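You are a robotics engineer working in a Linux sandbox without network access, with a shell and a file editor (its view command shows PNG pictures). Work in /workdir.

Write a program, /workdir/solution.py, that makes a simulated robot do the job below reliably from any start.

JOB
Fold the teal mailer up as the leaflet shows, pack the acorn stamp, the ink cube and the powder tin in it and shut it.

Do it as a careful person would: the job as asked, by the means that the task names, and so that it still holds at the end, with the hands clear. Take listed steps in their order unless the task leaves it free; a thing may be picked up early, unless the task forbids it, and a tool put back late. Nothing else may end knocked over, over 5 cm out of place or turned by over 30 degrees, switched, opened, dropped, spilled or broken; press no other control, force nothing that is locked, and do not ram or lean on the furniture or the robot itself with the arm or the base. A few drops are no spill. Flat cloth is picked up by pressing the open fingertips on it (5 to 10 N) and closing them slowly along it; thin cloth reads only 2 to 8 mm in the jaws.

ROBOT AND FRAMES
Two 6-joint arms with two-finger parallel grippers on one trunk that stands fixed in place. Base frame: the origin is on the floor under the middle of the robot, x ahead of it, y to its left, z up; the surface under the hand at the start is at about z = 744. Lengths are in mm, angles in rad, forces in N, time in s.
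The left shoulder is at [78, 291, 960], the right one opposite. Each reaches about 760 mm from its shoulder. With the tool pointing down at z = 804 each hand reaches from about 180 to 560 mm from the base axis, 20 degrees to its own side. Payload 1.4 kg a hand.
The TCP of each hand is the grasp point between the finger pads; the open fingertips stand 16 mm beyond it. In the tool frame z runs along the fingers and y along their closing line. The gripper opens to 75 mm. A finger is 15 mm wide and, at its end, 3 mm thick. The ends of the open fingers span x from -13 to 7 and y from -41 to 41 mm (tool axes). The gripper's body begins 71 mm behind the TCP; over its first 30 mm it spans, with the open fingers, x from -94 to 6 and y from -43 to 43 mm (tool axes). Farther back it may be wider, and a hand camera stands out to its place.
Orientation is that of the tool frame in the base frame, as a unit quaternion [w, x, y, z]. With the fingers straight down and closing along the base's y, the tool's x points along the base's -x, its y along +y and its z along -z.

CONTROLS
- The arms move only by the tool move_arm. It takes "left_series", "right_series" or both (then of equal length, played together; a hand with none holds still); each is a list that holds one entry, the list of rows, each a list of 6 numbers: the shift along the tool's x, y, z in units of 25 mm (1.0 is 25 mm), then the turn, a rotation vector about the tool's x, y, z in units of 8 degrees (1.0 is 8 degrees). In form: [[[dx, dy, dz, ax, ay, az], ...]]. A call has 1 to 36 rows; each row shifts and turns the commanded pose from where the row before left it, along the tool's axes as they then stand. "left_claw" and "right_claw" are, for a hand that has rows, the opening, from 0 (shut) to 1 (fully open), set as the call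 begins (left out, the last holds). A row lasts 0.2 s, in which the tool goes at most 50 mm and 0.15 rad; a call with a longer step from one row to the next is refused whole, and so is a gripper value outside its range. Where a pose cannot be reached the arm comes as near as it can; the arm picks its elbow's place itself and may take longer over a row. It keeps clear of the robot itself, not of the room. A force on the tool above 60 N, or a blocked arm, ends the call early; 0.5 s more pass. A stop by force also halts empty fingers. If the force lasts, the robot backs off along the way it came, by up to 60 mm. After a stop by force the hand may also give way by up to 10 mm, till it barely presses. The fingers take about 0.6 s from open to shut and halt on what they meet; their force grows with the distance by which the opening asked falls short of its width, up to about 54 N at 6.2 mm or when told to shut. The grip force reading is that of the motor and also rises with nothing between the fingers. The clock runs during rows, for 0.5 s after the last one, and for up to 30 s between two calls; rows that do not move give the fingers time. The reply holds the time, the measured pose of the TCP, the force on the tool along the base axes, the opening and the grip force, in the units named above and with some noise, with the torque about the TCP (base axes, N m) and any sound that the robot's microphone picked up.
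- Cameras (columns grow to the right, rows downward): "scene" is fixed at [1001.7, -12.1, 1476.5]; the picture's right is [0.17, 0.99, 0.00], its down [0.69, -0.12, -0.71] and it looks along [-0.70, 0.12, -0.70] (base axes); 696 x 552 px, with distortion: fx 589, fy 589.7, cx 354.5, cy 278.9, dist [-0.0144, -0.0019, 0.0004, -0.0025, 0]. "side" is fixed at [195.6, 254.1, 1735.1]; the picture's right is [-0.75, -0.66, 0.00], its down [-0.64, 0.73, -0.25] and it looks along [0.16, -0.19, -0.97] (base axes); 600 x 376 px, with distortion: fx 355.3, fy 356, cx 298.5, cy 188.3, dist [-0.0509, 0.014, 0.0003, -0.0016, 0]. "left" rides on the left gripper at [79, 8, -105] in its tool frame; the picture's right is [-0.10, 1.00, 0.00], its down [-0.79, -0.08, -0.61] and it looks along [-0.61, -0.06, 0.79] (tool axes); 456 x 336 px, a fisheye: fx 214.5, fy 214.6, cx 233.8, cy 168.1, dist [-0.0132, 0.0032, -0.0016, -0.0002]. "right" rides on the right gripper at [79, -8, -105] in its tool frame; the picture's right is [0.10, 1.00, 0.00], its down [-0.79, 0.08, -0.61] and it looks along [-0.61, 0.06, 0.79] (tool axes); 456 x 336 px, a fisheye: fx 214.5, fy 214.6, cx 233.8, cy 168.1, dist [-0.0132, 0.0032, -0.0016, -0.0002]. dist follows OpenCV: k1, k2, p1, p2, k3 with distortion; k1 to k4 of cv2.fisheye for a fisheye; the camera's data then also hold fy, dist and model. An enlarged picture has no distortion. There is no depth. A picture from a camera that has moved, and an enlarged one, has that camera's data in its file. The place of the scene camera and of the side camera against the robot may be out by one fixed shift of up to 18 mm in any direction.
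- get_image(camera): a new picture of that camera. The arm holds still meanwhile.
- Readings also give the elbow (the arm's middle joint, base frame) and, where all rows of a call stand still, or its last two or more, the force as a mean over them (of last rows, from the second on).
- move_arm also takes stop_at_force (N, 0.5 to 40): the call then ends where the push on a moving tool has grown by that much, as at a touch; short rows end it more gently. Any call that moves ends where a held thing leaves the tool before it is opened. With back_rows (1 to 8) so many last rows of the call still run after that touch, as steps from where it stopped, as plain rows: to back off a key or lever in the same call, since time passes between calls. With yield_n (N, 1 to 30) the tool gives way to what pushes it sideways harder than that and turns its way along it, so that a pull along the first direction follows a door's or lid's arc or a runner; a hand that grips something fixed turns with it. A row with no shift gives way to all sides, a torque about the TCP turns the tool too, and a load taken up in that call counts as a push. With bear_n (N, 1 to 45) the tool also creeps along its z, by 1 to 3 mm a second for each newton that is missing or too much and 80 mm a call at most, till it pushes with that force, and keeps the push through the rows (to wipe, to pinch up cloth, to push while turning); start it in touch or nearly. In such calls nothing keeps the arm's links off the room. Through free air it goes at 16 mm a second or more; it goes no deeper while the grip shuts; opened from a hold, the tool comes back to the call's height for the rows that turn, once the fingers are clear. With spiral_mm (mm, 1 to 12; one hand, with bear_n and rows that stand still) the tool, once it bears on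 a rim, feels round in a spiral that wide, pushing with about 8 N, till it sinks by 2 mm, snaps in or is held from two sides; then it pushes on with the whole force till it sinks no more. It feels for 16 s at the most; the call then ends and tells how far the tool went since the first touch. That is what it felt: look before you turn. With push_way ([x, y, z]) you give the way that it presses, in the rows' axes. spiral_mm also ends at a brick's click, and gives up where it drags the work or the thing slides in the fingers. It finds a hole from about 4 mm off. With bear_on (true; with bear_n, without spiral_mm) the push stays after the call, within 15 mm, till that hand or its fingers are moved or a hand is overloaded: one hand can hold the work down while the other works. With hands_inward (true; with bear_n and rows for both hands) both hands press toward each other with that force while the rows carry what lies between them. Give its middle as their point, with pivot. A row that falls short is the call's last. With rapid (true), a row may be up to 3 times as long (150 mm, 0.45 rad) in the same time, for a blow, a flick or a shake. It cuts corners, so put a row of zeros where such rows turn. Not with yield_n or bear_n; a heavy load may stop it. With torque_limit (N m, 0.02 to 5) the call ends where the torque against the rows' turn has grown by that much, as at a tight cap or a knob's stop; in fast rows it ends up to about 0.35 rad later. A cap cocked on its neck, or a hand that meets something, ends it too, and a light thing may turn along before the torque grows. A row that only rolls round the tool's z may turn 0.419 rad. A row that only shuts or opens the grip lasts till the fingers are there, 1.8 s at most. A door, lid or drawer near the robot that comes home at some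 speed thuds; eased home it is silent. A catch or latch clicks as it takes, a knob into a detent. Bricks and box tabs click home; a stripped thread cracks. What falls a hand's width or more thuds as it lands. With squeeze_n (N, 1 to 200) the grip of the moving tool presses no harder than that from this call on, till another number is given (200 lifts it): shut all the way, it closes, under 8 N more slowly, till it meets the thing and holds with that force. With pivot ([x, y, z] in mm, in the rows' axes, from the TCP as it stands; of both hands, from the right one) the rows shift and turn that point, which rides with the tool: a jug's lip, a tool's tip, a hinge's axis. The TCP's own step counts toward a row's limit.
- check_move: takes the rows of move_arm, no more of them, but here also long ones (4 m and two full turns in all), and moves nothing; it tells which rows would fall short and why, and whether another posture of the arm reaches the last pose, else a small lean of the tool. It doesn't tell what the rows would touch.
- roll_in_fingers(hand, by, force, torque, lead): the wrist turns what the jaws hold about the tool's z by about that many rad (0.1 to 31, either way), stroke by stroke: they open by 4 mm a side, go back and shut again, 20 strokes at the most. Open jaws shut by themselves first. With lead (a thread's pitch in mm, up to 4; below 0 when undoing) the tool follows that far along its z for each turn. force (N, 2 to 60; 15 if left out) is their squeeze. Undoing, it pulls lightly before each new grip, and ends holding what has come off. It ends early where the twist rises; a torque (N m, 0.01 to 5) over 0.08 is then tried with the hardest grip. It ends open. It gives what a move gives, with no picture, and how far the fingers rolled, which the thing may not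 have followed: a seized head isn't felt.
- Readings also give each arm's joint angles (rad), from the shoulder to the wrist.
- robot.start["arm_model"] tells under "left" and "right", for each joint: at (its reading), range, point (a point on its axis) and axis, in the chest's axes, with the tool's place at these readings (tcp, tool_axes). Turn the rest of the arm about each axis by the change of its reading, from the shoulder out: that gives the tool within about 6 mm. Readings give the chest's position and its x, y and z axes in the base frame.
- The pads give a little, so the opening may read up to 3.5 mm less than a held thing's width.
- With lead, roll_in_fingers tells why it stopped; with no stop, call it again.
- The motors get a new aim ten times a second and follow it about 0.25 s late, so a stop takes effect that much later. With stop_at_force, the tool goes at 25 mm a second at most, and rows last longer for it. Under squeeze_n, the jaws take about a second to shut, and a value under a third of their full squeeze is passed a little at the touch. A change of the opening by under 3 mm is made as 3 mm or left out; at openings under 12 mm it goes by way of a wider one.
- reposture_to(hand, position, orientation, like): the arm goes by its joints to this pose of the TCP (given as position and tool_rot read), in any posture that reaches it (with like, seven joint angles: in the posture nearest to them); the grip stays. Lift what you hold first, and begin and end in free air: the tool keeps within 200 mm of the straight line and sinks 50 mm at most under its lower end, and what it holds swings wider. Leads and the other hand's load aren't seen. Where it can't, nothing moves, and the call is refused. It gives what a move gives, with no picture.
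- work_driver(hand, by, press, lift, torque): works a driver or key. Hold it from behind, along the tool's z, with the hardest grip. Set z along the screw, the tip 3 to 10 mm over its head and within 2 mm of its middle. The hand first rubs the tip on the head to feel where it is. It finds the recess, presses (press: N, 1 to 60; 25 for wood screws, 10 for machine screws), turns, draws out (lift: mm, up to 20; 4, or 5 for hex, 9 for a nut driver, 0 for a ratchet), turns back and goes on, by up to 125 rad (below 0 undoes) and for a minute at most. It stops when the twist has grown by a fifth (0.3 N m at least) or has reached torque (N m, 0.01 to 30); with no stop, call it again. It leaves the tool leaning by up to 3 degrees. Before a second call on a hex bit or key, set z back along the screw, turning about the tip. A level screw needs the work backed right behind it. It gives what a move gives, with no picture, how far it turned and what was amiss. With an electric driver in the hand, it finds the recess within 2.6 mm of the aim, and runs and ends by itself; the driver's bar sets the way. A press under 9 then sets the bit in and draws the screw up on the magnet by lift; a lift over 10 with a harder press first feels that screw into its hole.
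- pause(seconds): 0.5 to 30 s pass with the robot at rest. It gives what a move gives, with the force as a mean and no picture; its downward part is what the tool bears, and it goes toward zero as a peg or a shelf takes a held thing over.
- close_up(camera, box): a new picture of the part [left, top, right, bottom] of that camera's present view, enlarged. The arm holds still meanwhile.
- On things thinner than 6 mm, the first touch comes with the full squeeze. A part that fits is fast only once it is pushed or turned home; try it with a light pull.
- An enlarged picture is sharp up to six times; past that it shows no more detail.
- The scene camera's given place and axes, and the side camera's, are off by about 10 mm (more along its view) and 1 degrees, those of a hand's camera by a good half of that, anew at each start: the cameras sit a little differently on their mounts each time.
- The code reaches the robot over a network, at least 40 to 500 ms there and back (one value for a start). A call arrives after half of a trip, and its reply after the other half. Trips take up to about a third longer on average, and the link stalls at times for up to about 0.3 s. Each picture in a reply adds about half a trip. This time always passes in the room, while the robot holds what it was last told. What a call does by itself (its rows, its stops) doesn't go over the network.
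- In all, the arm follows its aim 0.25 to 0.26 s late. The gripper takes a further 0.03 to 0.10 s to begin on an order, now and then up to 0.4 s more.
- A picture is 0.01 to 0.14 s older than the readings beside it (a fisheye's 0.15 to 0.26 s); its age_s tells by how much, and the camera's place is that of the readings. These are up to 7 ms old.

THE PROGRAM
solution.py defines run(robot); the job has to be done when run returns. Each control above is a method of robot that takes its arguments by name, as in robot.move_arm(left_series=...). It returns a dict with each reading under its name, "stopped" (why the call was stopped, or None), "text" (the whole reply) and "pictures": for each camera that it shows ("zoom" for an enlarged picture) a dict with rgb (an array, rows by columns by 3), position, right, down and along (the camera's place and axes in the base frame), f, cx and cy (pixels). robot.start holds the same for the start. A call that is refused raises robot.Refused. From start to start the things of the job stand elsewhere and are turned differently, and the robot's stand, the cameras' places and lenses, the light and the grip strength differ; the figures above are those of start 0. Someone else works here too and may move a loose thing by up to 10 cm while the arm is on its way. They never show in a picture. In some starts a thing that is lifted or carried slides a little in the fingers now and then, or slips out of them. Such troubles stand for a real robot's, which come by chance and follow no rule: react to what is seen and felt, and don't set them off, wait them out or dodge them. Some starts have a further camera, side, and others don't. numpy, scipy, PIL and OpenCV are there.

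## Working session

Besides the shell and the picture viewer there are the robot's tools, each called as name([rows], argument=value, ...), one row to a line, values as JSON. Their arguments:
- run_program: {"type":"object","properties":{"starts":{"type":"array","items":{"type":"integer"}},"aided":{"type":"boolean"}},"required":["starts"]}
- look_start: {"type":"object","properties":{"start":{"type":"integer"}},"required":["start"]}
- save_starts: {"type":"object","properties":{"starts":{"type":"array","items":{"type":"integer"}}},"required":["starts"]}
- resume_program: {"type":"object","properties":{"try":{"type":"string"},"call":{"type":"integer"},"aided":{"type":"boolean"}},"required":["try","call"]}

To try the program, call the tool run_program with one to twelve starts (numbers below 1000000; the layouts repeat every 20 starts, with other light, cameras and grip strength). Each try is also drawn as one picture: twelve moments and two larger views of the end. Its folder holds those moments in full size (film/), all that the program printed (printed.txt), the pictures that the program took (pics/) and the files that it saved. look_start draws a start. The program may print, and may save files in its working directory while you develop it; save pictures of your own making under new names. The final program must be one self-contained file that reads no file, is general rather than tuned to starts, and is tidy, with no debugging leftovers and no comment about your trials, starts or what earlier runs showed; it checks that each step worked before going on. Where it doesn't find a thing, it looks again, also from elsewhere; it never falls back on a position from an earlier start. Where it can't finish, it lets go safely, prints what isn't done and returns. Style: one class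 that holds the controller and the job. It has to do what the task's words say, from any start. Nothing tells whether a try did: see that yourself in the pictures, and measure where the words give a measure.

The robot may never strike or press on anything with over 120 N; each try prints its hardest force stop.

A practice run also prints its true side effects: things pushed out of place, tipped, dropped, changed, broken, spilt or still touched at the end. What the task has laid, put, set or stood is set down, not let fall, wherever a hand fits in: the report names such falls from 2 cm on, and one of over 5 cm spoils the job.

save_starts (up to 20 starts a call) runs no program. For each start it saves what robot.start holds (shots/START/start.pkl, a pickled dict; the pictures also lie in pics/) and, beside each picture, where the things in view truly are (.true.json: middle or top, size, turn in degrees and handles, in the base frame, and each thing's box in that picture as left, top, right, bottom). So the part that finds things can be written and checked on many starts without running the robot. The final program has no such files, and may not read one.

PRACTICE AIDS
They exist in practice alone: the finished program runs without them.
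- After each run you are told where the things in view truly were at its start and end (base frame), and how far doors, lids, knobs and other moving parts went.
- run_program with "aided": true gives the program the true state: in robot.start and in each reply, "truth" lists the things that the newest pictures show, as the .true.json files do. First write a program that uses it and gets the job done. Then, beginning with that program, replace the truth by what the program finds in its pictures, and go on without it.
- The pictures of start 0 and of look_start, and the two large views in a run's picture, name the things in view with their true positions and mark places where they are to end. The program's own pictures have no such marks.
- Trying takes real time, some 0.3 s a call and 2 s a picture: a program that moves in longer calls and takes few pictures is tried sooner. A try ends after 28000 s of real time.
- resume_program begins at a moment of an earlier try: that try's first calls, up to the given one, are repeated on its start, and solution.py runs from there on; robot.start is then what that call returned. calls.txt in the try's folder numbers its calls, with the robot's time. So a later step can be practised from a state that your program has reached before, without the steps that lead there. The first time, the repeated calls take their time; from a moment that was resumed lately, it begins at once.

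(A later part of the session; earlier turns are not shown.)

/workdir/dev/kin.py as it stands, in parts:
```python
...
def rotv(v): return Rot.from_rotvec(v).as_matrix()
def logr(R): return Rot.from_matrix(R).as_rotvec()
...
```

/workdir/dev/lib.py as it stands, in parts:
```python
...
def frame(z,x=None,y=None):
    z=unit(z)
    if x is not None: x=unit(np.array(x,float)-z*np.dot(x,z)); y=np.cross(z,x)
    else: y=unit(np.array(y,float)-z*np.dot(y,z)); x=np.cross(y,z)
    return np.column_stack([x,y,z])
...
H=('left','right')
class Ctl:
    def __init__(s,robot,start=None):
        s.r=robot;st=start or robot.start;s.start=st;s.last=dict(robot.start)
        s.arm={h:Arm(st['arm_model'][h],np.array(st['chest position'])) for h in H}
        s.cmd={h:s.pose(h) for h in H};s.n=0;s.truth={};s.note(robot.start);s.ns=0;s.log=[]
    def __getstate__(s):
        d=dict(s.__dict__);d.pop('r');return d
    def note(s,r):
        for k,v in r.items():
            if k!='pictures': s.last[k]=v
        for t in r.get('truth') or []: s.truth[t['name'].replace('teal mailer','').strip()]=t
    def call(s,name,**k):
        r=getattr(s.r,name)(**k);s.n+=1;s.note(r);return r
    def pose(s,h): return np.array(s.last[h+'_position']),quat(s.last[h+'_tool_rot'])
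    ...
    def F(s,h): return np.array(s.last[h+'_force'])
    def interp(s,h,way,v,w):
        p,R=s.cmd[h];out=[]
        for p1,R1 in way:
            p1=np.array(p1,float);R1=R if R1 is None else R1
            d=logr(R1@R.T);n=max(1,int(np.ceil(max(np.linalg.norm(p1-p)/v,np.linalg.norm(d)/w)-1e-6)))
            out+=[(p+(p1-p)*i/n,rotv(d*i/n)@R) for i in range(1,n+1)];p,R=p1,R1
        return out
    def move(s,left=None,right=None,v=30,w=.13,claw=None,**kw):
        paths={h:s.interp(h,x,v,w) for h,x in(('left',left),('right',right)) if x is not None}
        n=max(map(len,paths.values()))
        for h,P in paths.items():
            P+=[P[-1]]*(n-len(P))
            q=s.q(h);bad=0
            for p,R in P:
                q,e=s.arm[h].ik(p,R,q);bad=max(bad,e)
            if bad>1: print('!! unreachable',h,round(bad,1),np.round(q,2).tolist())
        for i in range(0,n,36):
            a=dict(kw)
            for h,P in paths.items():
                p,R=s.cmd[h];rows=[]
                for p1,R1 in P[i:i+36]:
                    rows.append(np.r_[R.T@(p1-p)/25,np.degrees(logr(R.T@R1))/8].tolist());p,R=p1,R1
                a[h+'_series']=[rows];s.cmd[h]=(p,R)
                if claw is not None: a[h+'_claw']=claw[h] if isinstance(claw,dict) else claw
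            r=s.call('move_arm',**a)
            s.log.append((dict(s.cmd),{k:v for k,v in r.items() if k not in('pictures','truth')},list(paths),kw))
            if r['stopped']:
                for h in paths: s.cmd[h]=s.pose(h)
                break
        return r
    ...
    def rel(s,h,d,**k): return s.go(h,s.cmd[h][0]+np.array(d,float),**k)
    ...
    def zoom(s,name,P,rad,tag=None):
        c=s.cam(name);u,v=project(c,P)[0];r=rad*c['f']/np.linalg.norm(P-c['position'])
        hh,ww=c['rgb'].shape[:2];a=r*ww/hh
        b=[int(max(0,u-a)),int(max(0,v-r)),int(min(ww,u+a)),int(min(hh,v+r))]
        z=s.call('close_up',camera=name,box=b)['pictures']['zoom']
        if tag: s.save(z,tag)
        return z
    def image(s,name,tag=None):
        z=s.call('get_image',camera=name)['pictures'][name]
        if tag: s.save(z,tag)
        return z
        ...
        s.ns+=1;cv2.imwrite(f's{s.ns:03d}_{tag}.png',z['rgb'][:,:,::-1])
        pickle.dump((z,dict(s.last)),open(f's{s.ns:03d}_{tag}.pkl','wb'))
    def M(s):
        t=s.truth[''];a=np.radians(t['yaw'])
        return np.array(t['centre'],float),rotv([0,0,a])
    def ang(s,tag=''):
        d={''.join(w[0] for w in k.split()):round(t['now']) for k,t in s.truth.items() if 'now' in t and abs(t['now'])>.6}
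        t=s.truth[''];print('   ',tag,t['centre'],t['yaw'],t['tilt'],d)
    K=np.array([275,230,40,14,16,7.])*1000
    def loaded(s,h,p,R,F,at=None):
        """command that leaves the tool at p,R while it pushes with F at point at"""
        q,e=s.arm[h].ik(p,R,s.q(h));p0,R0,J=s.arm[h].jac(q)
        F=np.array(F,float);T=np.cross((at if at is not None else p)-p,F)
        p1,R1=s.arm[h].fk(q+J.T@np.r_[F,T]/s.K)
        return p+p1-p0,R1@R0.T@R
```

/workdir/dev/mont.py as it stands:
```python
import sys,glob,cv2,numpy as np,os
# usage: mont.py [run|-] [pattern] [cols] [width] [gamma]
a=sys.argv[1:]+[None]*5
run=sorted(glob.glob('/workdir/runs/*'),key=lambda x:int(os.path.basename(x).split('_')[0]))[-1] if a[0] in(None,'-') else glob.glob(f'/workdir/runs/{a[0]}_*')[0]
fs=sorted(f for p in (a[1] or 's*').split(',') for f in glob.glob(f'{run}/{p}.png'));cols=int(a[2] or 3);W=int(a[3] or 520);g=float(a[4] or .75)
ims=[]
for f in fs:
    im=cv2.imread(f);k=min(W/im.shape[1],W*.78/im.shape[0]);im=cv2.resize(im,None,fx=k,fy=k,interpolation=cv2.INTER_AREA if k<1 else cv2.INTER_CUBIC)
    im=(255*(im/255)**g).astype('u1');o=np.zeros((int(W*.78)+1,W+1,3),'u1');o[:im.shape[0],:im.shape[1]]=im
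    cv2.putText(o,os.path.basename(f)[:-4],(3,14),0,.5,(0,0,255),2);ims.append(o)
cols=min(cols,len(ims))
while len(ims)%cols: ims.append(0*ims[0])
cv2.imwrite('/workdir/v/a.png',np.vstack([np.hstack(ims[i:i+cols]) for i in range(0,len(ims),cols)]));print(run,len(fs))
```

View /workdir/v/a.png

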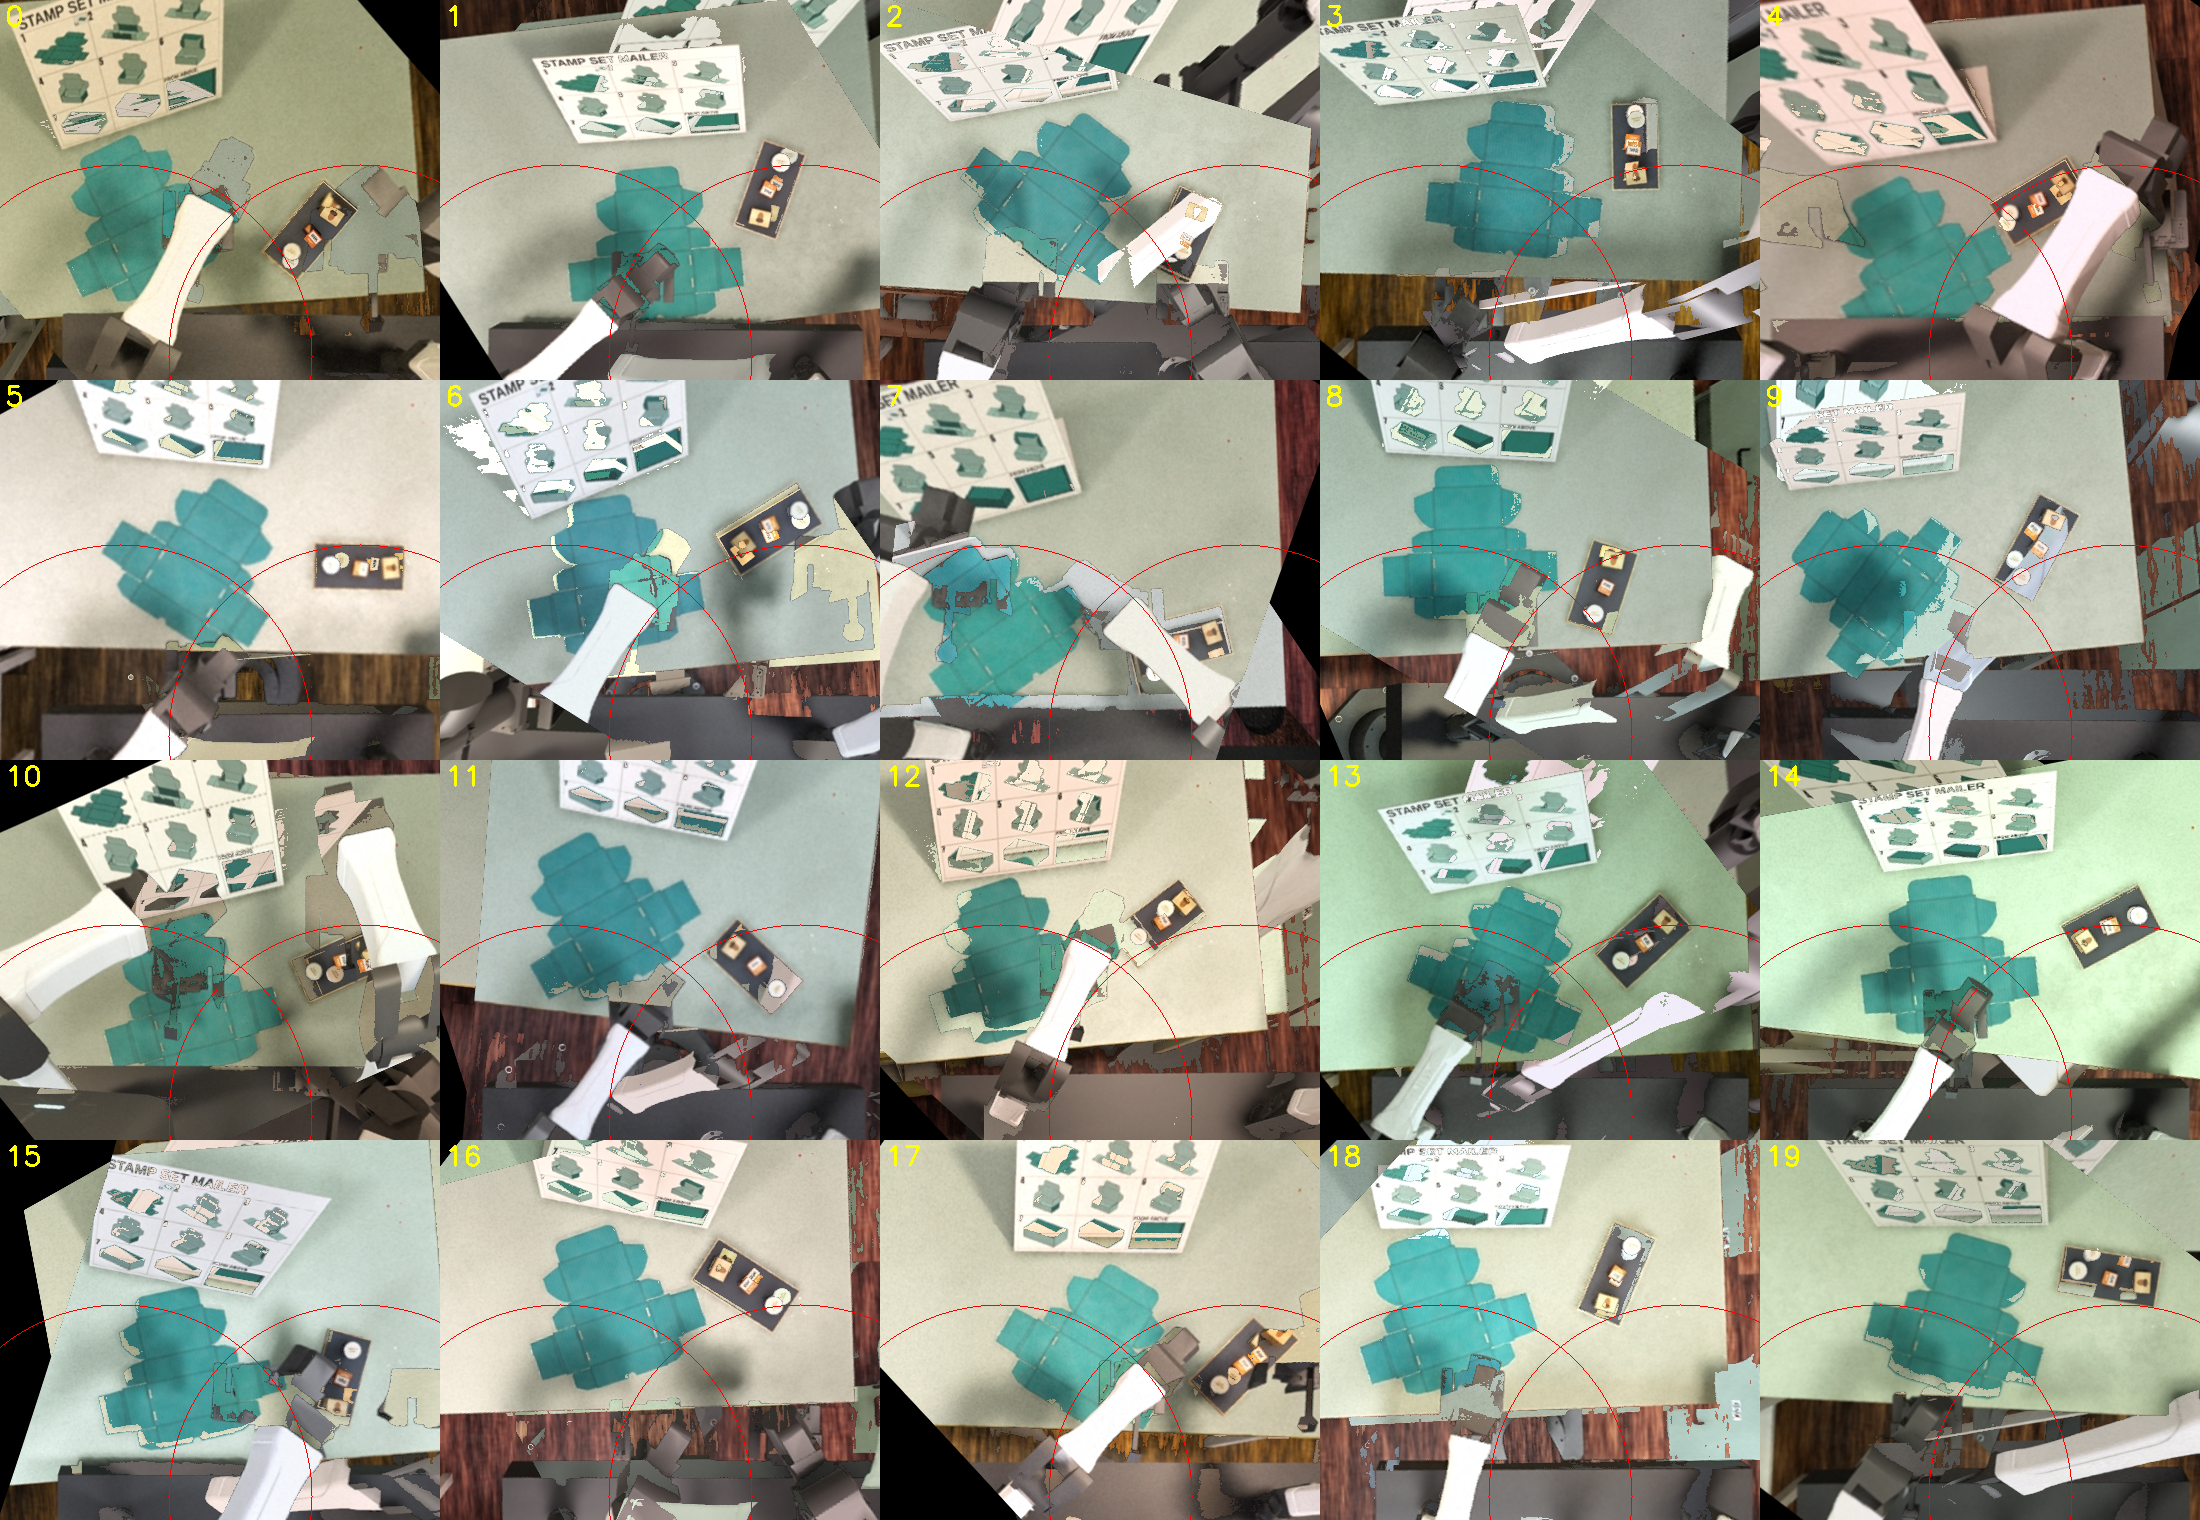

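```bash
cd /workdir; python - <<'E'
s=open('dev/lib.py').read()
s=s.replace("K=np.array([275,230,40,14,16,7.])*1000","K=np.array([280,280,280,14.5,12,8.])*1000")
s=s.replace("""            if r['stopped']:
""","""            for l in r['text'].split('\\n'):
                if 'out of reach' in l: print('!!',s.n,l[:10],l[55:230])
            if r['stopped']:
""")
s+='''
def resume(robot,cls):
    import glob
    if not robot.start.get('clock'): return cls(robot)
    for f in sorted(glob.glob('/workdir/runs/*/ck_*_%s.pkl'%robot.start['clock']))[::-1]:
        d=pickle.load(open(f,'rb'))
        if np.abs(np.subtract(d['last']['left_position'],robot.start['left_position'])).max()<1:
            c=cls.__new__(cls);c.__dict__.update(d);c.r=robot;c.log=[];c.note(robot.start);return c
    raise SystemExit('no checkpoint')
def stages(c,names):
    for n in names:
        if n in c.done: continue
        print('==',n,'from call',c.n);a=n.split(':');getattr(c,a[0])(*map(int,a[1:]));c.done.append(n)
        c.call('pause',seconds=.5);c.ang()
        d=c.__getstate__();d['log']=[];pickle.dump(d,open(f'ck_{c.n}_{c.last["clock"]}.pkl','wb'))
    print('== end at call',c.n);pickle.dump((c.log,c.arm),open('log.pkl','wb'))
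'''
open('dev/lib.py','w').write(s)
E
cat > dev/exp.py <<'E'
from lib import *
rad=np.radians;TIP=np.array([0,0,16.]);V=lambda *a:np.array(a,float)
def tool(lx,ly,cam): return frame([np.tan(rad(lx)),np.tan(rad(ly)),-1],x=[*cam,0])
class J(Ctl):
    def __init__(s,robot):
        super().__init__(robot);s.done=[];s.locate();s.R={};s.tip={}
    def locate(s):
        s.image('scene');s.C,s.Q=s.M()
    def use(s,h,R,tip=TIP): s.R[h]=R;s.tip[h]=tip
    def T(s,h,p,F=None):
        R=s.Q@s.R[h];P=s.C+s.Q@np.array(p,float)
        return (P-R@s.tip[h],R) if F is None else s.loaded(h,P-R@s.tip[h],R,s.Q@np.array(F,float),P)
    def tp(s,h): p,R=s.pose(h);return s.Q.T@(p+R@s.tip[h]-s.C)
    def to(s,h,*P,**k): return s.move(**{h:[s.T(h,p) for p in P]},**k)
    def sl(s,h,tag): print(' ',tag,s.tp(h),'F',s.Q.T@s.F(h),(s.last['stopped'] or '')[:20],end='');s.ang()
    def pic(s,p=(0,0,40),r=170): s.zoom('scene',s.C+s.Q@V(*p),r,'c')
    def touch(s,h,d=35):
        s.rel(h,[0,0,-d],v=5,stop_at_force=6);return s.tp(h)[2]
    def hold(s,h,x,y,n=40,ly=0,z=60):
        k=1 if h=='right' else -1
        s.use(h,tool(-35*k,ly,(k,0)));s.to(h,(x,y,z),(x,y,15),claw=0);s.touch(h)
        s.move(**{h:[s.cmd[h]]*6},bear_n=n,bear_on=True,push_way=(s.cmd[h][1].T@[0,0,-1]).tolist())
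    def unhold(s,h,d=40):
        s.cmd[h]=s.pose(h);s.rel(h,[0,0,d]);s.cmd[h]=s.pose(h)
    def lift(s,h,E,u,cam,r,ang,push):
        E=V(*E,0);u=V(*u,0);Z=V(0,0,1);R=tool(14*u[0],14*u[1],cam)
        s.use(h,R,TIP+V(0,-26*np.sign(R[:,1]@u),0))
        s.to(h,E-12*u+50*Z,E-12*u+14*Z,claw=.7);E[2]=z=s.touch(h)
        s.move(**{h:[s.T(h,E-12*u+5*Z),s.T(h,E-7*u),s.T(h,E),s.T(h,E,push*u)]},v=6);s.sl(h,'push')
        P=[]
        for t in rad(np.linspace(4,ang,10)):
            d=u*np.cos(t)-Z*np.sin(t);n=u*np.sin(t)+Z*np.cos(t)
            P.append(s.T(h,E+r*u-r*d,push*d+180/r*n))
        s.move(**{h:P},v=8);s.sl(h,'up')
        s.to(h,E+r*u-r*d,E-15*u+r*np.sin(t)*.6*Z,v=10);s.sl(h,'off');return z
    def back1(s):
        s.hold('right',60,83,30)
        s.z=s.lift('left',(60,-111.5),(0,1),(-1,0),165.5,38,7)
        s.unhold('right');s.rel('left',[0,60,60]);s.hold('right',55,-15,30);s.locate();s.pic()
    def arc(s,a,b):
        s.to('left',*[(-108,54+123*np.cos(t),3+123*np.sin(t)) for t in rad(np.linspace(a,b,int(abs(a-b)/8)+2))],v=20)
    def back2(s):
        h='left';s.use(h,tool(42,12,(0,-1)))
        s.to(h,(-160,100,100),(-160,172,40),(-150,172,7),claw=0);s.sl(h,'low')
        s.to(h,(-108,175,9),v=8);s.sl(h,'in');s.pic()
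        s.arc(5,45);s.sl(h,45);s.arc(45,95);s.sl(h,95);s.pic();s.arc(95,42);s.sl(h,'rest')
    def back3(s):
        h='left';s.unhold('right');s.hold('right',185,0,30)
        s.arc(42,130);s.sl(h,130);s.arc(130,165);s.sl(h,165);s.arc(165,178);s.sl(h,178);s.pic()
        s.arc(178,75);s.sl(h,'rest');s.to(h,(-190,80,130),(-190,-60,130));s.pic()
    def front1(s):
        s.unhold('right');s.locate();s.hold('right',50,20,40,8)
        s.z=s.lift('left',(35,-111.5),(0,1),(-1,0),57.5,45,13)
    def front2(s):
        h='left';s.use(h,tool(0,30,(-1,0)));X=-30
        s.to(h,(X,-130,20),(X,-120,5),claw=0)
        def arc(a,b,r=40): s.to(h,*[(X,-54-r*np.cos(t)-4*np.sin(t),1+r*np.sin(t)-4*np.cos(t)) for t in rad(np.linspace(a,b,int(abs(a-b)/10)+2))],v=10);s.sl(h,b)
        arc(12,45);arc(45,90);arc(90,140);arc(140,170);arc(170,185);arc(185,195);s.pic();arc(180,60);s.to(h,(X,-100,100));s.pic()
def run(robot):
    stages(resume(robot,J),'back1 back2 back3 front1 front2'.split())
E
```

```text
(no output)
```

run_program(starts=[14], aided=true)

```text
start 14: the program ran to its end; ended at 93 s after 61 calls; force stops 0; side effects: so mailer is still touched; picture: runs/017_start14/film.png
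truly, at the start (base frame, mm): teal mailer middle [374.0, 121.0, 737.0], turned -84.0 degrees; acorn stamp middle [485.0, -214.0, 753.0], turned 34.0 degrees; teal mailer inside top [378.0, 121.0, 738.0], turned -84.0 degrees; ink cube middle [522.0, -275.0, 751.0], turned 20.0 degrees; powder tin middle [549.0, -341.0, 752.0], turned 38.0 degrees; teal mailer front wall middle [292.0, 112.0, 737.0], turned to 0.0 degrees (shut 90.0, open 0.0); teal mailer right front ear middle [305.0, -3.0, 737.0], turned to -0.0 degrees (shut 90.0, open 0.0); teal mailer right outer wall middle [387.0, -3.0, 737.0], turned to -0.0 degrees (shut 90.0, open 0.0); teal mailer back wall middle [457.0, 130.0, 737.0], turned to -0.0 degrees (shut 90.0, open 0.0); teal mailer right wall top middle [390.0, -36.0, 737.0], turned to 0.0 degrees (shut 90.0, open 0.0); teal mailer left front ear middle [280.0, 228.0, 737.0], turned to -0.0 degrees (shut 90.0, open 0.0); teal mailer left outer wall middle [361.0, 245.0, 737.0], turned to -0.0 degrees (shut 90.0, open 0.0); teal mailer right back ear middle [467.0, 14.0, 737.0], turned to 0.0 degrees (shut 90.0, open 0.0); teal mailer right inner wall middle [394.0, -67.0, 737.0], turned to 0.0 degrees (shut 90.0, open 0.0); teal mailer left wall top middle [357.0, 277.0, 737.0], turned to 0.0 degrees (shut 90.0, open 0.0); teal mailer left back ear middle [443.0, 245.0, 737.0], turned to 0.0 degrees (shut 90.0, open 0.0)
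truly, at the end (base frame, mm): teal mailer middle [374.0, 122.0, 737.0], turned -84.0 degrees; acorn stamp middle [485.0, -214.0, 753.0], turned 34.0 degrees; teal mailer inside top [378.0, 123.0, 738.0], turned -84.0 degrees; ink cube middle [522.0, -275.0, 751.0], turned 20.0 degrees; powder tin middle [549.0, -341.0, 752.0], turned 38.0 degrees; teal mailer right outer wall middle [388.0, -2.0, 737.0], turned to 0.0 degrees (shut 90.0, open 0.0); teal mailer right back ear middle [468.0, 16.0, 737.0], turned to 0.0 degrees (shut 90.0, open 0.0); teal mailer back wall middle [457.0, 131.0, 737.0], turned to 0.0 degrees (shut 90.0, open 0.0); teal mailer right wall top middle [391.0, -34.0, 737.0], turned to -0.1 degrees (shut 90.0, open 0.0); teal mailer right front ear middle [306.0, -2.0, 737.0], turned to 0.0 degrees (shut 90.0, open 0.0); teal mailer front wall middle [292.0, 113.0, 737.0], turned to 0.0 degrees (shut 90.0, open 0.0); teal mailer right inner wall middle [395.0, -66.0, 737.0], turned to 0.1 degrees (shut 90.0, open 0.0); teal mailer right lid wing middle [550.0, 35.0, 737.0], turned to 0.0 degrees (shut 90.0, open 0.0); teal mailer lid middle [538.0, 140.0, 737.0], turned to -0.0 degrees (shut 90.0, open 0.0); teal mailer left outer wall middle [361.0, 247.0, 737.0], turned to 0.0 degrees (shut 90.0, open 0.0); teal mailer left back ear middle [443.0, 247.0, 737.0], turned to 0.0 degrees (shut 90.0, open 0.0)
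truly, parts that move: teal mailer front wall turns from 90 (shut) to 0 (open) degrees: 0 at the start, 0 to 0 on the way, 0 at the end; teal mailer right front ear turns from 90 (shut) to 0 (open) degrees: -0 at the start, -0 to -0 on the way, 0 at the end; teal mailer right outer wall turns from 90 (shut) to 0 (open) degrees: -0 at the start, -0 to -0 on the way, 0 at the end; teal mailer back wall turns from 90 (shut) to 0 (open) degrees: -0 at the start, -0 to -0 on the way, 0 at the end; teal mailer right wall top turns from 90 (shut) to 0 (open) degrees: 0 at the start, -0.1 to 0 on the way, -0.1 at the end; teal mailer left front ear turns from 90 (shut) to 0 (open) degrees: -0 at the start, -0 to -0 on the way, 0 at the end; teal mailer left outer wall turns from 90 (shut) to 0 (open) degrees: -0 at the start, -0 to -0 on the way, 0 at the end; teal mailer right back ear turns from 90 (shut) to 0 (open) degrees: 0 at the start, 0 to 0 on the way, 0 at the end
0, 121.0, 737.0] -84.0 0 {}
     [374.0, 121.0, 737.0] -84.0 0 {}
== back3 from call 26
!! 31 left hand  n: row 9 (row 9: joint 6 at its end (1 is at the shoulder); short by 9.0 mm and 0.0 rad)
  130 [  63.8 -225.8  241. ] F [-0.2  0.  -1.2]      [374.0, 121.0, 737.0] -84.0 0 {}
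!! 32 left hand  n: row 2 (row 2: joint 6 at its end (1 is at the shoulder); short by 12.0 mm and 0.0 rad)
  165 [  64.4 -225.9  238.9] F [0.9 0.5 1.7]      [374.0, 121.0, 737.0] -84.0 0 {}
!! 33 left hand  n: row 2 (row 2: joint 6 at its end (1 is at the shoulder); short by 7.0 mm and 0.0 rad)
  178 [  64.1 -227.3  232.2] F [-1.9 -0.1  0. ]      [374.0, 121.0, 737.0] -84.0 0 {}
  rest [-13.4 -83.9 332.7] F [1.2 0.8 1.7]      [374.0, 121.0, 737.0] -84.0 0 {}
!! 36 left hand  n: row 8 (row 8: joint 4, 6 at its end (1 is at the shoulder); short by 9.0 mm and 0.0 rad)
     [374.0, 121.0, 737.0] -84.0 0 {}
== front1 from call 38
!! 44 left hand  n: row 8 (row 8: joint 4 at its end (1 is at the shoulder); short by 12.0 mm and 0.087 rad)
!! 46 left hand  n: row 9 (row 9: the arm would meet the other arm; short by 6.0 mm and 0.087 rad)
  push [  85.3 -180.4  292.2] F [1.4 0.9 2.7]      [374.0, 122.0, 737.0] -84.0 0 {}
!! unreachable left 20.8 [0.9, 0.36, 0.97, 1.54, 1.9, -0.6]
  up [  63.7 -173.5  317.4] F [1.7 0.8 1.1]      [374.0, 122.0, 737.0] -84.0 0 {}
!! unreachable left 48.4 [0.99, 0.24, 1.19, 1.54, 1.79, -0.49]
!! 48 left hand  n: row 6 (row 6: the arm would meet the other arm; short by 9.0 mm and 0.0 rad)
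  off [  95.  -200.9  330.3] F [-1.2 -0.1 -2.6]      [374.0, 122.0, 737.0] -84.0 0 {}
     [374.0, 122.0, 737.0] -84.0 0 {}
== front2 from call 49
!! 50 left hand  n: row 1 (row 1: the arm would meet the other arm; short by 28.0 mm and 0.017 rad)
  45 [  41.2 -166.7  317. ] F [0.5 0.9 0.3]      [374.0, 122.0, 737.0] -84.0 0 {}
  90 [  15.6 -150.7  310.3] F [1.3 0.5 1.5]      [374.0, 122.0, 737.0] -84.0 0 {}
  140 [   3.7 -139.1  280.8] F [1.6 0.8 1.4]      [374.0, 122.0, 737.0] -84.0 0 {}
  170 [   8.1 -138.2  261.5] F [0.4 1.1 2.4]      [374.0, 122.0, 737.0] -84.0 0 {}
  185 [  14.3 -141.1  253. ] F [1.  0.5 1.3]      [374.0, 122.0, 737.0] -84.0 0 {}
  195 [  19.9 -143.1  248. ] F [-0.5  0.2  1.2]      [374.0, 122.0, 737.0] -84.0 0 {}
  60 [  31.8 -162.4  318.8] F [-2.5 -0.7 -2.3]      [374.0, 122.0, 737.0] -84.0 0 {}
!! 59 left hand  n: row 1 (row 1: joint 4 at its end (1 is at the shoulder); short by 4.0 mm and 0.0 rad)
     [374.0, 122.0, 737.0] -84.0 0 {}
== end at call 61
```

```bash
cd /workdir; head -12 runs/017_start14/printed.txt; cd dev; python - <<'E'
from lib import *
for s in (0,5,14):
    st=pickle.load(open(f'/workdir/shots/{s}/start.pkl','rb'))
    for h in H: print(s,h,st[h+'_position'],st[h+'_joint angles'])
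print(st['arm_model']['left']);print([k for k in st])
E
```

```text
== back1 from call 1
!! 2 right hand an: row 24 (row 24: the arm would meet the other arm; short by 10.0 mm and 0.0 rad)
!! 3 right hand an: row 1 (row 1: the arm would meet the other arm; short by 5.0 mm and 0.0 rad)
!! 4 right hand an: row 1 (row 1: the arm would meet the robot's body; short by 0.0 mm and 0.0 rad)
!! 5 left hand  n: row 2 (row 2: the arm would meet the other arm; short by 6.0 mm and 0.07 rad)
!! 6 left hand  n: row 3 (row 3: the arm would meet the other arm; short by 5.0 mm and 0.0 rad)
!! 7 left hand  n: row 18 (row 18: joint 4 at its end (1 is at the shoulder); short by 6.0 mm and 0.0 rad)
!! 8 left hand  n: row 4 (row 4: joint 4 at its end (1 is at the shoulder); short by 6.0 mm and 0.035 rad)
  push [ 22.8 -58.2 260.6] F [-1.7 -0.4 -0.8]      [374.0, 121.0, 737.0] -84.0 0 {}
!! 9 left hand  n: row 1 (row 1: joint 4 at its end (1 is at the shoulder); short by 4.0 mm and 0.0 rad)
  up [ 21.7 -58.8 262.1] F [-1.5 -2.  -1.6]      [374.0, 121.0, 737.0] -84.0 0 {}
!! 10 left hand  n: row 9 (row 9: the arm would meet the other arm; short by 7.0 mm and 0.0 rad)
0 left [293.0, 160.0, 977.9] [0.469, 0.147, 0.0, 1.676, 1.319, 1.573, 0.466]
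0 right [257.3, -91.0, 1019.5] [0.714, 0.195, 0.0, 1.452, 1.497, 1.571, 0.71]
5 left [265.9, 65.6, 972.5] [0.756, 0.269, 0.0, 1.548, 1.323, 1.574, 0.754]
5 right [229.3, -493.1, 990.3] [-0.731, 0.056, 0.0, 1.728, 1.354, 1.58, -0.728]
14 left [323.3, 85.8, 947.9] [0.609, 0.398, 0.0, 1.473, 1.269, 1.573, 0.607]
14 right [285.6, -570.1, 948.9] [-0.782, 0.422, 0.0, 1.435, 1.278, 1.578, -0.778]
{'at': [0.60982, 0.39724, 0.0, 1.47323, 1.26868, 1.57324, 0.60703], 'range': [[-2.58309, 3.01942], [-1.53589, 2.05949], [0.0, 0.0], [0.03491, 3.05433], [-1.53589, 1.53589], [0.03491, 3.10669], [-2.05949, 2.05949]], 'point': [[60.0, 300.0, -40.9], [76.4, 288.5, 0.0], [76.4, 288.5, 0.0], [160.1, 230.0, 243.4], [366.5, 85.8, 228.5], [399.1, 63.1, 154.6], [366.8, 85.8, 119.2]], 'axis': [[0.0, 0.0, -1.0], [0.5727, 0.8197, 0.0], [0.0, 0.0, 0.0], [0.5727, 0.8197, 0.0], [0.5727, 0.8197, 0.0], [0.8197, -0.5727, 0.0025], [-0.0034, -0.0005, 1.0]], 'slides': [False, False, False, False, False, False, False], 'tcp': [323.3, 85.9, -12.0], 'tool_axes': [[-1.0, 0.0027, -0.0034], [0.0027, 1.0, 0.0005], [0.0034, 0.0005, -1.0]]}
['stopped', 'text', 'clock', 'left_position', 'left_tool_rot', 'left_force', 'left_ft_torque', 'left_finger_gap', 'left_finger_force', 'left_joint angles', 'left_elbow', 'right_position', 'right_tool_rot', 'right_force', 'right_ft_torque', 'right_finger_gap', 'right_finger_force', 'right_joint angles', 'right_elbow', 'chest position', 'chest axes', 'pictures', 'arm_model']
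```

```bash
cd /workdir; python - <<'E'
s=open('dev/lib.py').read()
old=s[s.index("    def interp(s"):s.index("    def move(s")]
new='''    def interp(s,h,way,v,w):
        p,R=s.cmd[h];out=[];base=s.arm[h].pt[0]
        def split(p,R):
            a=np.cross([0,0,-1],R[:,2]);n=np.linalg.norm(a);a=a/max(n,1e-9)*np.arctan2(n,-R[2,2])
            x=rotv(-a)@R[:,0];nat=np.arctan2(*(p-base)[1::-1])+np.pi
            return a,nat+(np.arctan2(x[1],x[0])-nat+np.pi)%(2*np.pi)-np.pi
        for p1,R1 in way:
            p1=np.array(p1,float);R1=R if R1 is None else R1
            (a,r),(a1,r1)=split(p,R),split(p1,R1)
            n=max(1,int(np.ceil(max(np.linalg.norm(p1-p)/v,1.1*np.hypot(np.linalg.norm(a1-a),r1-r)/w)-1e-6)))
            for t in np.arange(1,n+1)/n:
                out.append((p+(p1-p)*t,rotv(a+(a1-a)*t)@rotv([0,0,r+(r1-r)*t])@np.diag([1.,-1,-1])))
            p,R=p1,R1
        return out
'''
s=s.replace(old,new)
s=s.replace("print('!!',s.n,l[:10],l[55:230])","print('!!',s.n,l[:10],l[55:230]);raise Blocked()")
s=s.replace("class Ctl:","class Blocked(Exception): pass\nclass Ctl:")
s=s.replace("""a=n.split(':');getattr(c,a[0])(*map(int,a[1:]));c.done.append(n)
""","""a=n.split(':')
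        try: getattr(c,a[0])(*map(int,a[1:]))
        except Blocked: c.pic(r=260);break
        c.done.append(n)
""")
open('dev/lib.py','w').write(s)
s=open('dev/exp.py').read()
s=s.replace("""    def back1(s):
""","""    def park(s,*hs):
        s.move(**{h:[(V(270,430 if h=='left' else -300,950),tool(0,0,(-1,0)))] for h in hs})
    def back1(s):
        s.park(*H)
""")
open('dev/exp.py','w').write(s)
E
```

```text
(no output)
```

run_program(starts=[14], aided=true)

```text
start 14: the program ran to its end; ended at 22 s after 10 calls; force stops 0; side effects: so mailer front is still touched; so mailer back is still touched; picture: runs/018_start14/film.png
truly, at the start (base frame, mm): teal mailer middle [374.0, 121.0, 737.0], turned -84.0 degrees; acorn stamp middle [485.0, -214.0, 753.0], turned 34.0 degrees; teal mailer inside top [378.0, 121.0, 738.0], turned -84.0 degrees; ink cube middle [522.0, -275.0, 751.0], turned 20.0 degrees; powder tin middle [549.0, -341.0, 752.0], turned 38.0 degrees; teal mailer front wall middle [292.0, 112.0, 737.0], turned to 0.0 degrees (shut 90.0, open 0.0); teal mailer right front ear middle [305.0, -3.0, 737.0], turned to -0.0 degrees (shut 90.0, open 0.0); teal mailer right outer wall middle [387.0, -3.0, 737.0], turned to -0.0 degrees (shut 90.0, open 0.0); teal mailer back wall middle [457.0, 130.0, 737.0], turned to -0.0 degrees (shut 90.0, open 0.0); teal mailer right wall top middle [390.0, -36.0, 737.0], turned to 0.0 degrees (shut 90.0, open 0.0); teal mailer left front ear middle [280.0, 228.0, 737.0], turned to -0.0 degrees (shut 90.0, open 0.0); teal mailer left outer wall middle [361.0, 245.0, 737.0], turned to -0.0 degrees (shut 90.0, open 0.0); teal mailer right back ear middle [467.0, 14.0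, 737.0], turned to 0.0 degrees (shut 90.0, open 0.0); teal mailer right inner wall middle [394.0, -67.0, 737.0], turned to 0.0 degrees (shut 90.0, open 0.0); teal mailer left wall top middle [357.0, 277.0, 737.0], turned to 0.0 degrees (shut 90.0, open 0.0); teal mailer left back ear middle [443.0, 245.0, 737.0], turned to 0.0 degrees (shut 90.0, open 0.0)
truly, at the end (base frame, mm): teal mailer middle [378.0, 122.0, 756.0], turned -84.0 degrees; acorn stamp middle [485.0, -214.0, 753.0], turned 34.0 degrees; teal mailer inside top [382.0, 122.0, 756.0], turned -84.0 degrees; ink cube middle [522.0, -275.0, 751.0], turned 20.0 degrees; powder tin middle [549.0, -341.0, 752.0], turned 38.0 degrees; teal mailer right back ear middle [467.0, 14.0, 737.0], turned to 0.6 degrees (shut 90.0, open 0.0); teal mailer front wall middle [302.0, 114.0, 787.0], turned to 6.4 degrees (shut 90.0, open 0.0); teal mailer right front ear middle [315.0, -1.0, 786.0], turned to 0.0 degrees (shut 90.0, open 0.0); teal mailer back wall middle [457.0, 130.0, 737.0], turned to 20.1 degrees (shut 90.0, open 0.0); teal mailer right lid wing middle [549.0, 33.0, 737.0], turned to 0.2 degrees (shut 90.0, open 0.0); teal mailer right outer wall middle [391.0, -2.0, 757.0], turned to 3.5 degrees (shut 90.0, open 0.0); teal mailer lid middle [538.0, 138.0, 737.0], turned to 0.1 degrees (shut 90.0, open 0.0); teal mailer right wall top middle [395.0, -34.0, 759.0], turned to -0.0 degrees (shut 90.0, open 0.0); teal mailer right inner wall middle [399.0, -66.0, 761.0], turned to -0.0 degrees (shut 90.0, open 0.0); teal mailer left front ear middle [291.0, 230.0, 787.0], turned to -0.0 degrees (shut 90.0, open 0.0); teal mailer tuck flap middle [615.0, 146.0, 737.0], turned to -0.0 degrees (shut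 90.0, open 0.0)
truly, parts that move: teal mailer front wall turns from 90 (shut) to 0 (open) degrees: 0 at the start, 0 to 6.4 on the way, 6.4 at the end; teal mailer right front ear turns from 90 (shut) to 0 (open) degrees: -0 at the start, -0 to -0 on the way, 0 at the end; teal mailer right outer wall turns from 90 (shut) to 0 (open) degrees: -0 at the start, -0 to 3.5 on the way, 3.5 at the end; teal mailer back wall turns from 90 (shut) to 0 (open) degrees: -0 at the start, -0 to 20.1 on the way, 20.1 at the end; teal mailer right wall top turns from 90 (shut) to 0 (open) degrees: 0 at the start, 0 to 0 on the way, -0 at the end; teal mailer left front ear turns from 90 (shut) to 0 (open) degrees: -0 at the start, -0 to -0 on the way, -0 at the end; teal mailer left outer wall turns from 90 (shut) to 0 (open) degrees: -0 at the start, -0 to -0 on the way, -0 at the end; teal mailer right back ear turns from 90 (shut) to 0 (open) degrees: 0 at the start, 0 to 0.6 on the way, 0.6 at the end
== back1 from call 1
  push [  59.  -108.4    2.6] F [-0.3 -7.7 -1. ]      [374.0, 121.0, 737.0] -84.0 0 {}
!! 9 left hand  n: row 13 (row 13: the arm would meet the other arm; short by 5.0 mm and 0.0 rad)
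== end at call 10
```

```bash
cd /workdir; ls runs/018_start14 runs/018_start14/film; python dev/mont.py - 's*' 1 900
```

```text
runs/018_start14:
calls.txt
film
film.png
log.pkl
pics
printed.txt
s001_c.pkl
s001_c.png
solution.py

runs/018_start14/film:
00_0s.png
01_0s.png
02_0s.png
03_0s.png
04_7s.png
05_7s.png
06_14s.png
07_14s.png
08_22s.png
09_22s.png
10_22s.png
11_22s.png
/workdir/runs/018_start14 1
```

View /workdir/runs/018_start14/film.png

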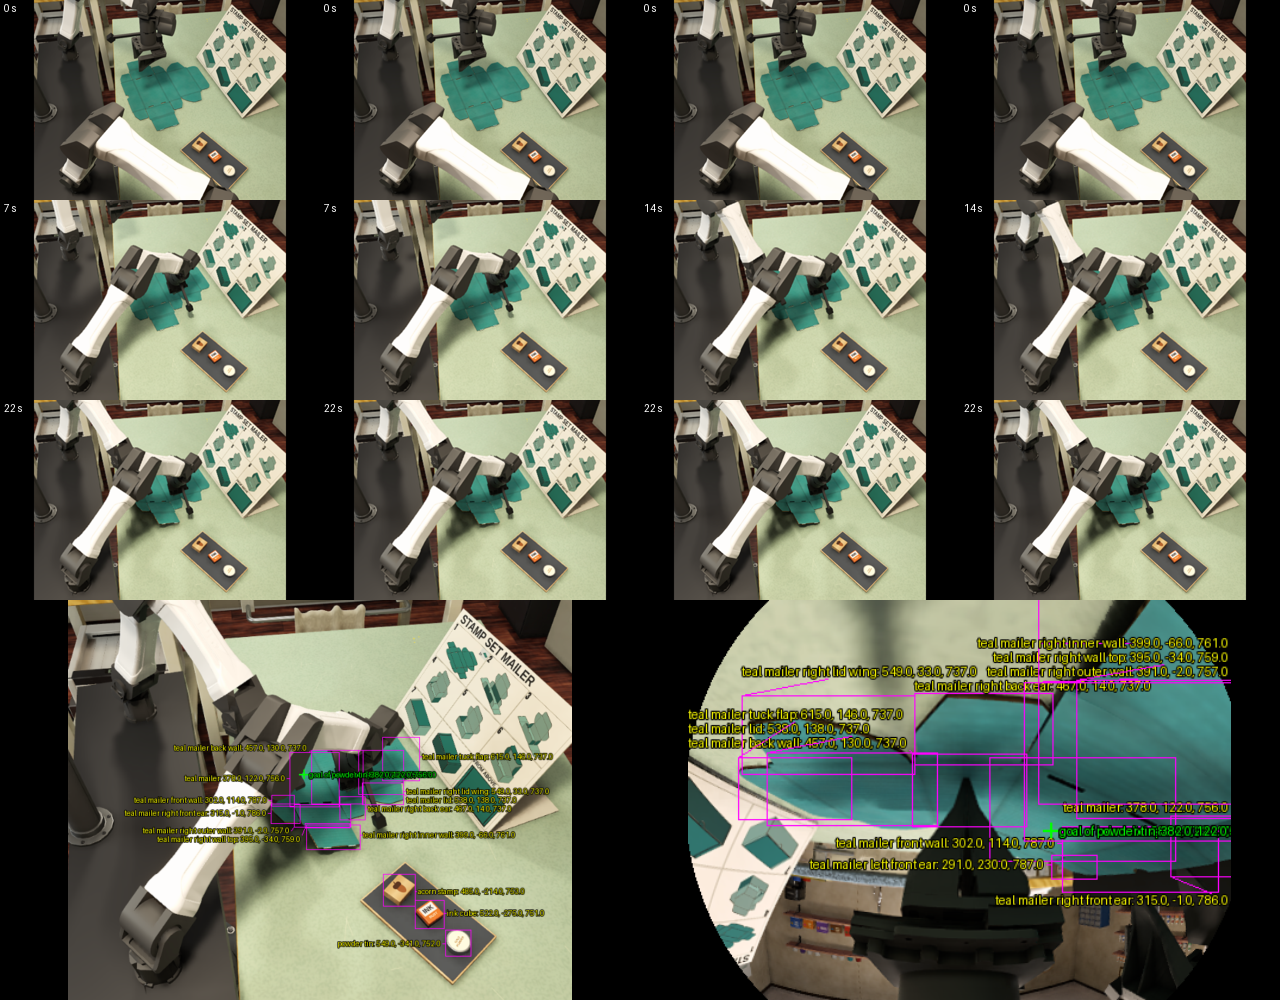

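```bash
cd /workdir; cp dev/exp.py dev/job.py; cat > dev/exp.py <<'E'
from job import *
def run(robot):
    c=J(robot);c.park(*H);rng=np.random.default_rng(0);out=[]
    for i in range(260):
        P={}
        ctr=V(rng.uniform(280,420),rng.uniform(-40,100),0)
        for h,k in(('left',1),('right',-1)):
            for _ in range(50):
                p=ctr+V(rng.uniform(-70,70),-k*rng.uniform(0,40),rng.uniform(750,880))
                if i>=200: p=V(rng.uniform(60,200),k*rng.uniform(100,450),rng.uniform(740,800))
                a=rng.uniform(0,6.3);R=tool(rng.uniform(-15,45),k*rng.uniform(-45,15),(np.cos(a),np.sin(a)))
                w=c.interp(h,[(p,R)],20,.1);q=c.q(h);e=0
                for x in w: q,e1=c.arm[h].ik(*x,q);e=max(e,e1)
                if e<.5 and len(w)<=36: break
            P[h]=w
        if i>=200: P.pop('left' if i%2 else 'right')
        n=max(map(len,P.values()));a={}
        for h in P:
            P[h]=[c.cmd[h]]*(n-len(P[h]))+P[h];p,R=c.cmd[h];rows=[]
            for p1,R1 in P[h]: rows.append(np.r_[R.T@(p1-p)/25,np.degrees(logr(R.T@R1))/8].tolist());p,R=p1,R1
            a[h+'_series']=[rows]
        out.append((P,robot.check_move(**a)['text']))
    pickle.dump((out,c.arm,{h:c.q(h) for h in H}),open('probe.pkl','wb'));print(out[0][1],out[-1][1])
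E
```

```text
(no output)
```

run_program(starts=[14], aided=true)

```text
start 14: the program ran to its end; ended at 56 s after 262 calls; force stops 0; side effects: none; picture: runs/019_start14/film.png
truly, at the start (base frame, mm): teal mailer middle [374.0, 121.0, 737.0], turned -84.0 degrees; acorn stamp middle [485.0, -214.0, 753.0], turned 34.0 degrees; teal mailer inside top [378.0, 121.0, 738.0], turned -84.0 degrees; ink cube middle [522.0, -275.0, 751.0], turned 20.0 degrees; powder tin middle [549.0, -341.0, 752.0], turned 38.0 degrees; teal mailer front wall middle [292.0, 112.0, 737.0], turned to 0.0 degrees (shut 90.0, open 0.0); teal mailer right front ear middle [305.0, -3.0, 737.0], turned to -0.0 degrees (shut 90.0, open 0.0); teal mailer right outer wall middle [387.0, -3.0, 737.0], turned to -0.0 degrees (shut 90.0, open 0.0); teal mailer back wall middle [457.0, 130.0, 737.0], turned to -0.0 degrees (shut 90.0, open 0.0); teal mailer right wall top middle [390.0, -36.0, 737.0], turned to 0.0 degrees (shut 90.0, open 0.0); teal mailer left front ear middle [280.0, 228.0, 737.0], turned to -0.0 degrees (shut 90.0, open 0.0); teal mailer left outer wall middle [361.0, 245.0, 737.0], turned to -0.0 degrees (shut 90.0, open 0.0); teal mailer right back ear middle [467.0, 14.0, 737.0], turned to 0.0 degrees (shut 90.0, open 0.0); teal mailer right inner wall middle [394.0, -67.0, 737.0], turned to 0.0 degrees (shut 90.0, open 0.0); teal mailer left wall top middle [357.0, 277.0, 737.0], turned to 0.0 degrees (shut 90.0, open 0.0); teal mailer left back ear middle [443.0, 245.0, 737.0], turned to 0.0 degrees (shut 90.0, open 0.0)
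truly, at the end (base frame, mm): teal mailer middle [374.0, 121.0, 737.0], turned -84.0 degrees; acorn stamp middle [485.0, -214.0, 753.0], turned 34.0 degrees; teal mailer inside top [378.0, 121.0, 738.0], turned -84.0 degrees; ink cube middle [522.0, -275.0, 751.0], turned 20.0 degrees; powder tin middle [549.0, -341.0, 752.0], turned 38.0 degrees; teal mailer left inner wall middle [354.0, 309.0, 737.0], turned to 0.0 degrees (shut 90.0, open 0.0); teal mailer left wall top middle [357.0, 277.0, 737.0], turned to 0.0 degrees (shut 90.0, open 0.0); teal mailer left front ear middle [280.0, 228.0, 737.0], turned to -0.0 degrees (shut 90.0, open 0.0); teal mailer left outer wall middle [361.0, 245.0, 737.0], turned to -0.0 degrees (shut 90.0, open 0.0); stamp set parts board middle [518.0, -277.0, 739.0], turned 28.0 degrees; teal mailer left back ear middle [443.0, 245.0, 737.0], turned to 0.0 degrees (shut 90.0, open 0.0); teal mailer right inner wall middle [394.0, -67.0, 737.0], turned to 0.0 degrees (shut 90.0, open 0.0); teal mailer right wall top middle [390.0, -36.0, 737.0], turned to 0.0 degrees (shut 90.0, open 0.0); teal mailer right front ear middle [305.0, -3.0, 737.0], turned to -0.0 degrees (shut 90.0, open 0.0); teal mailer left lid wing middle [527.0, 243.0, 737.0], turned to 0.0 degrees (shut 90.0, open 0.0); teal mailer front wall middle [292.0, 112.0, 737.0], turned to 0.0 degrees (shut 90.0, open 0.0)
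truly, parts that move: teal mailer front wall turns from 90 (shut) to 0 (open) degrees: 0 at the start, 0 to 0 on the way, 0 at the end; teal mailer right front ear turns from 90 (shut) to 0 (open) degrees: -0 at the start, -0 to -0 on the way, -0 at the end; teal mailer right outer wall turns from 90 (shut) to 0 (open) degrees: -0 at the start, -0 to -0 on the way, -0 at the end; teal mailer back wall turns from 90 (shut) to 0 (open) degrees: -0 at the start, -0 to -0 on the way, -0 at the end; teal mailer right wall top turns from 90 (shut) to 0 (open) degrees: 0 at the start, 0 to 0 on the way, 0 at the end; teal mailer left front ear turns from 90 (shut) to 0 (open) degrees: -0 at the start, -0 to -0 on the way, -0 at the end; teal mailer left outer wall turns from 90 (shut) to 0 (open) degrees: -0 at the start, -0 to -0 on the way, -0 at the end; teal mailer right back ear turns from 90 (shut) to 0 (open) degrees: 0 at the start, 0 to 0 on the way, 0 at the end
every row is in reach right hand would fall short: row 5, 6, 7, 8, 9, 10, 11, 12, 13, 14, 15 (row 5: the arm would meet the robot's body; short by 7.0 mm and 0.017 rad; no clear posture reaches the last pose from here)
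```

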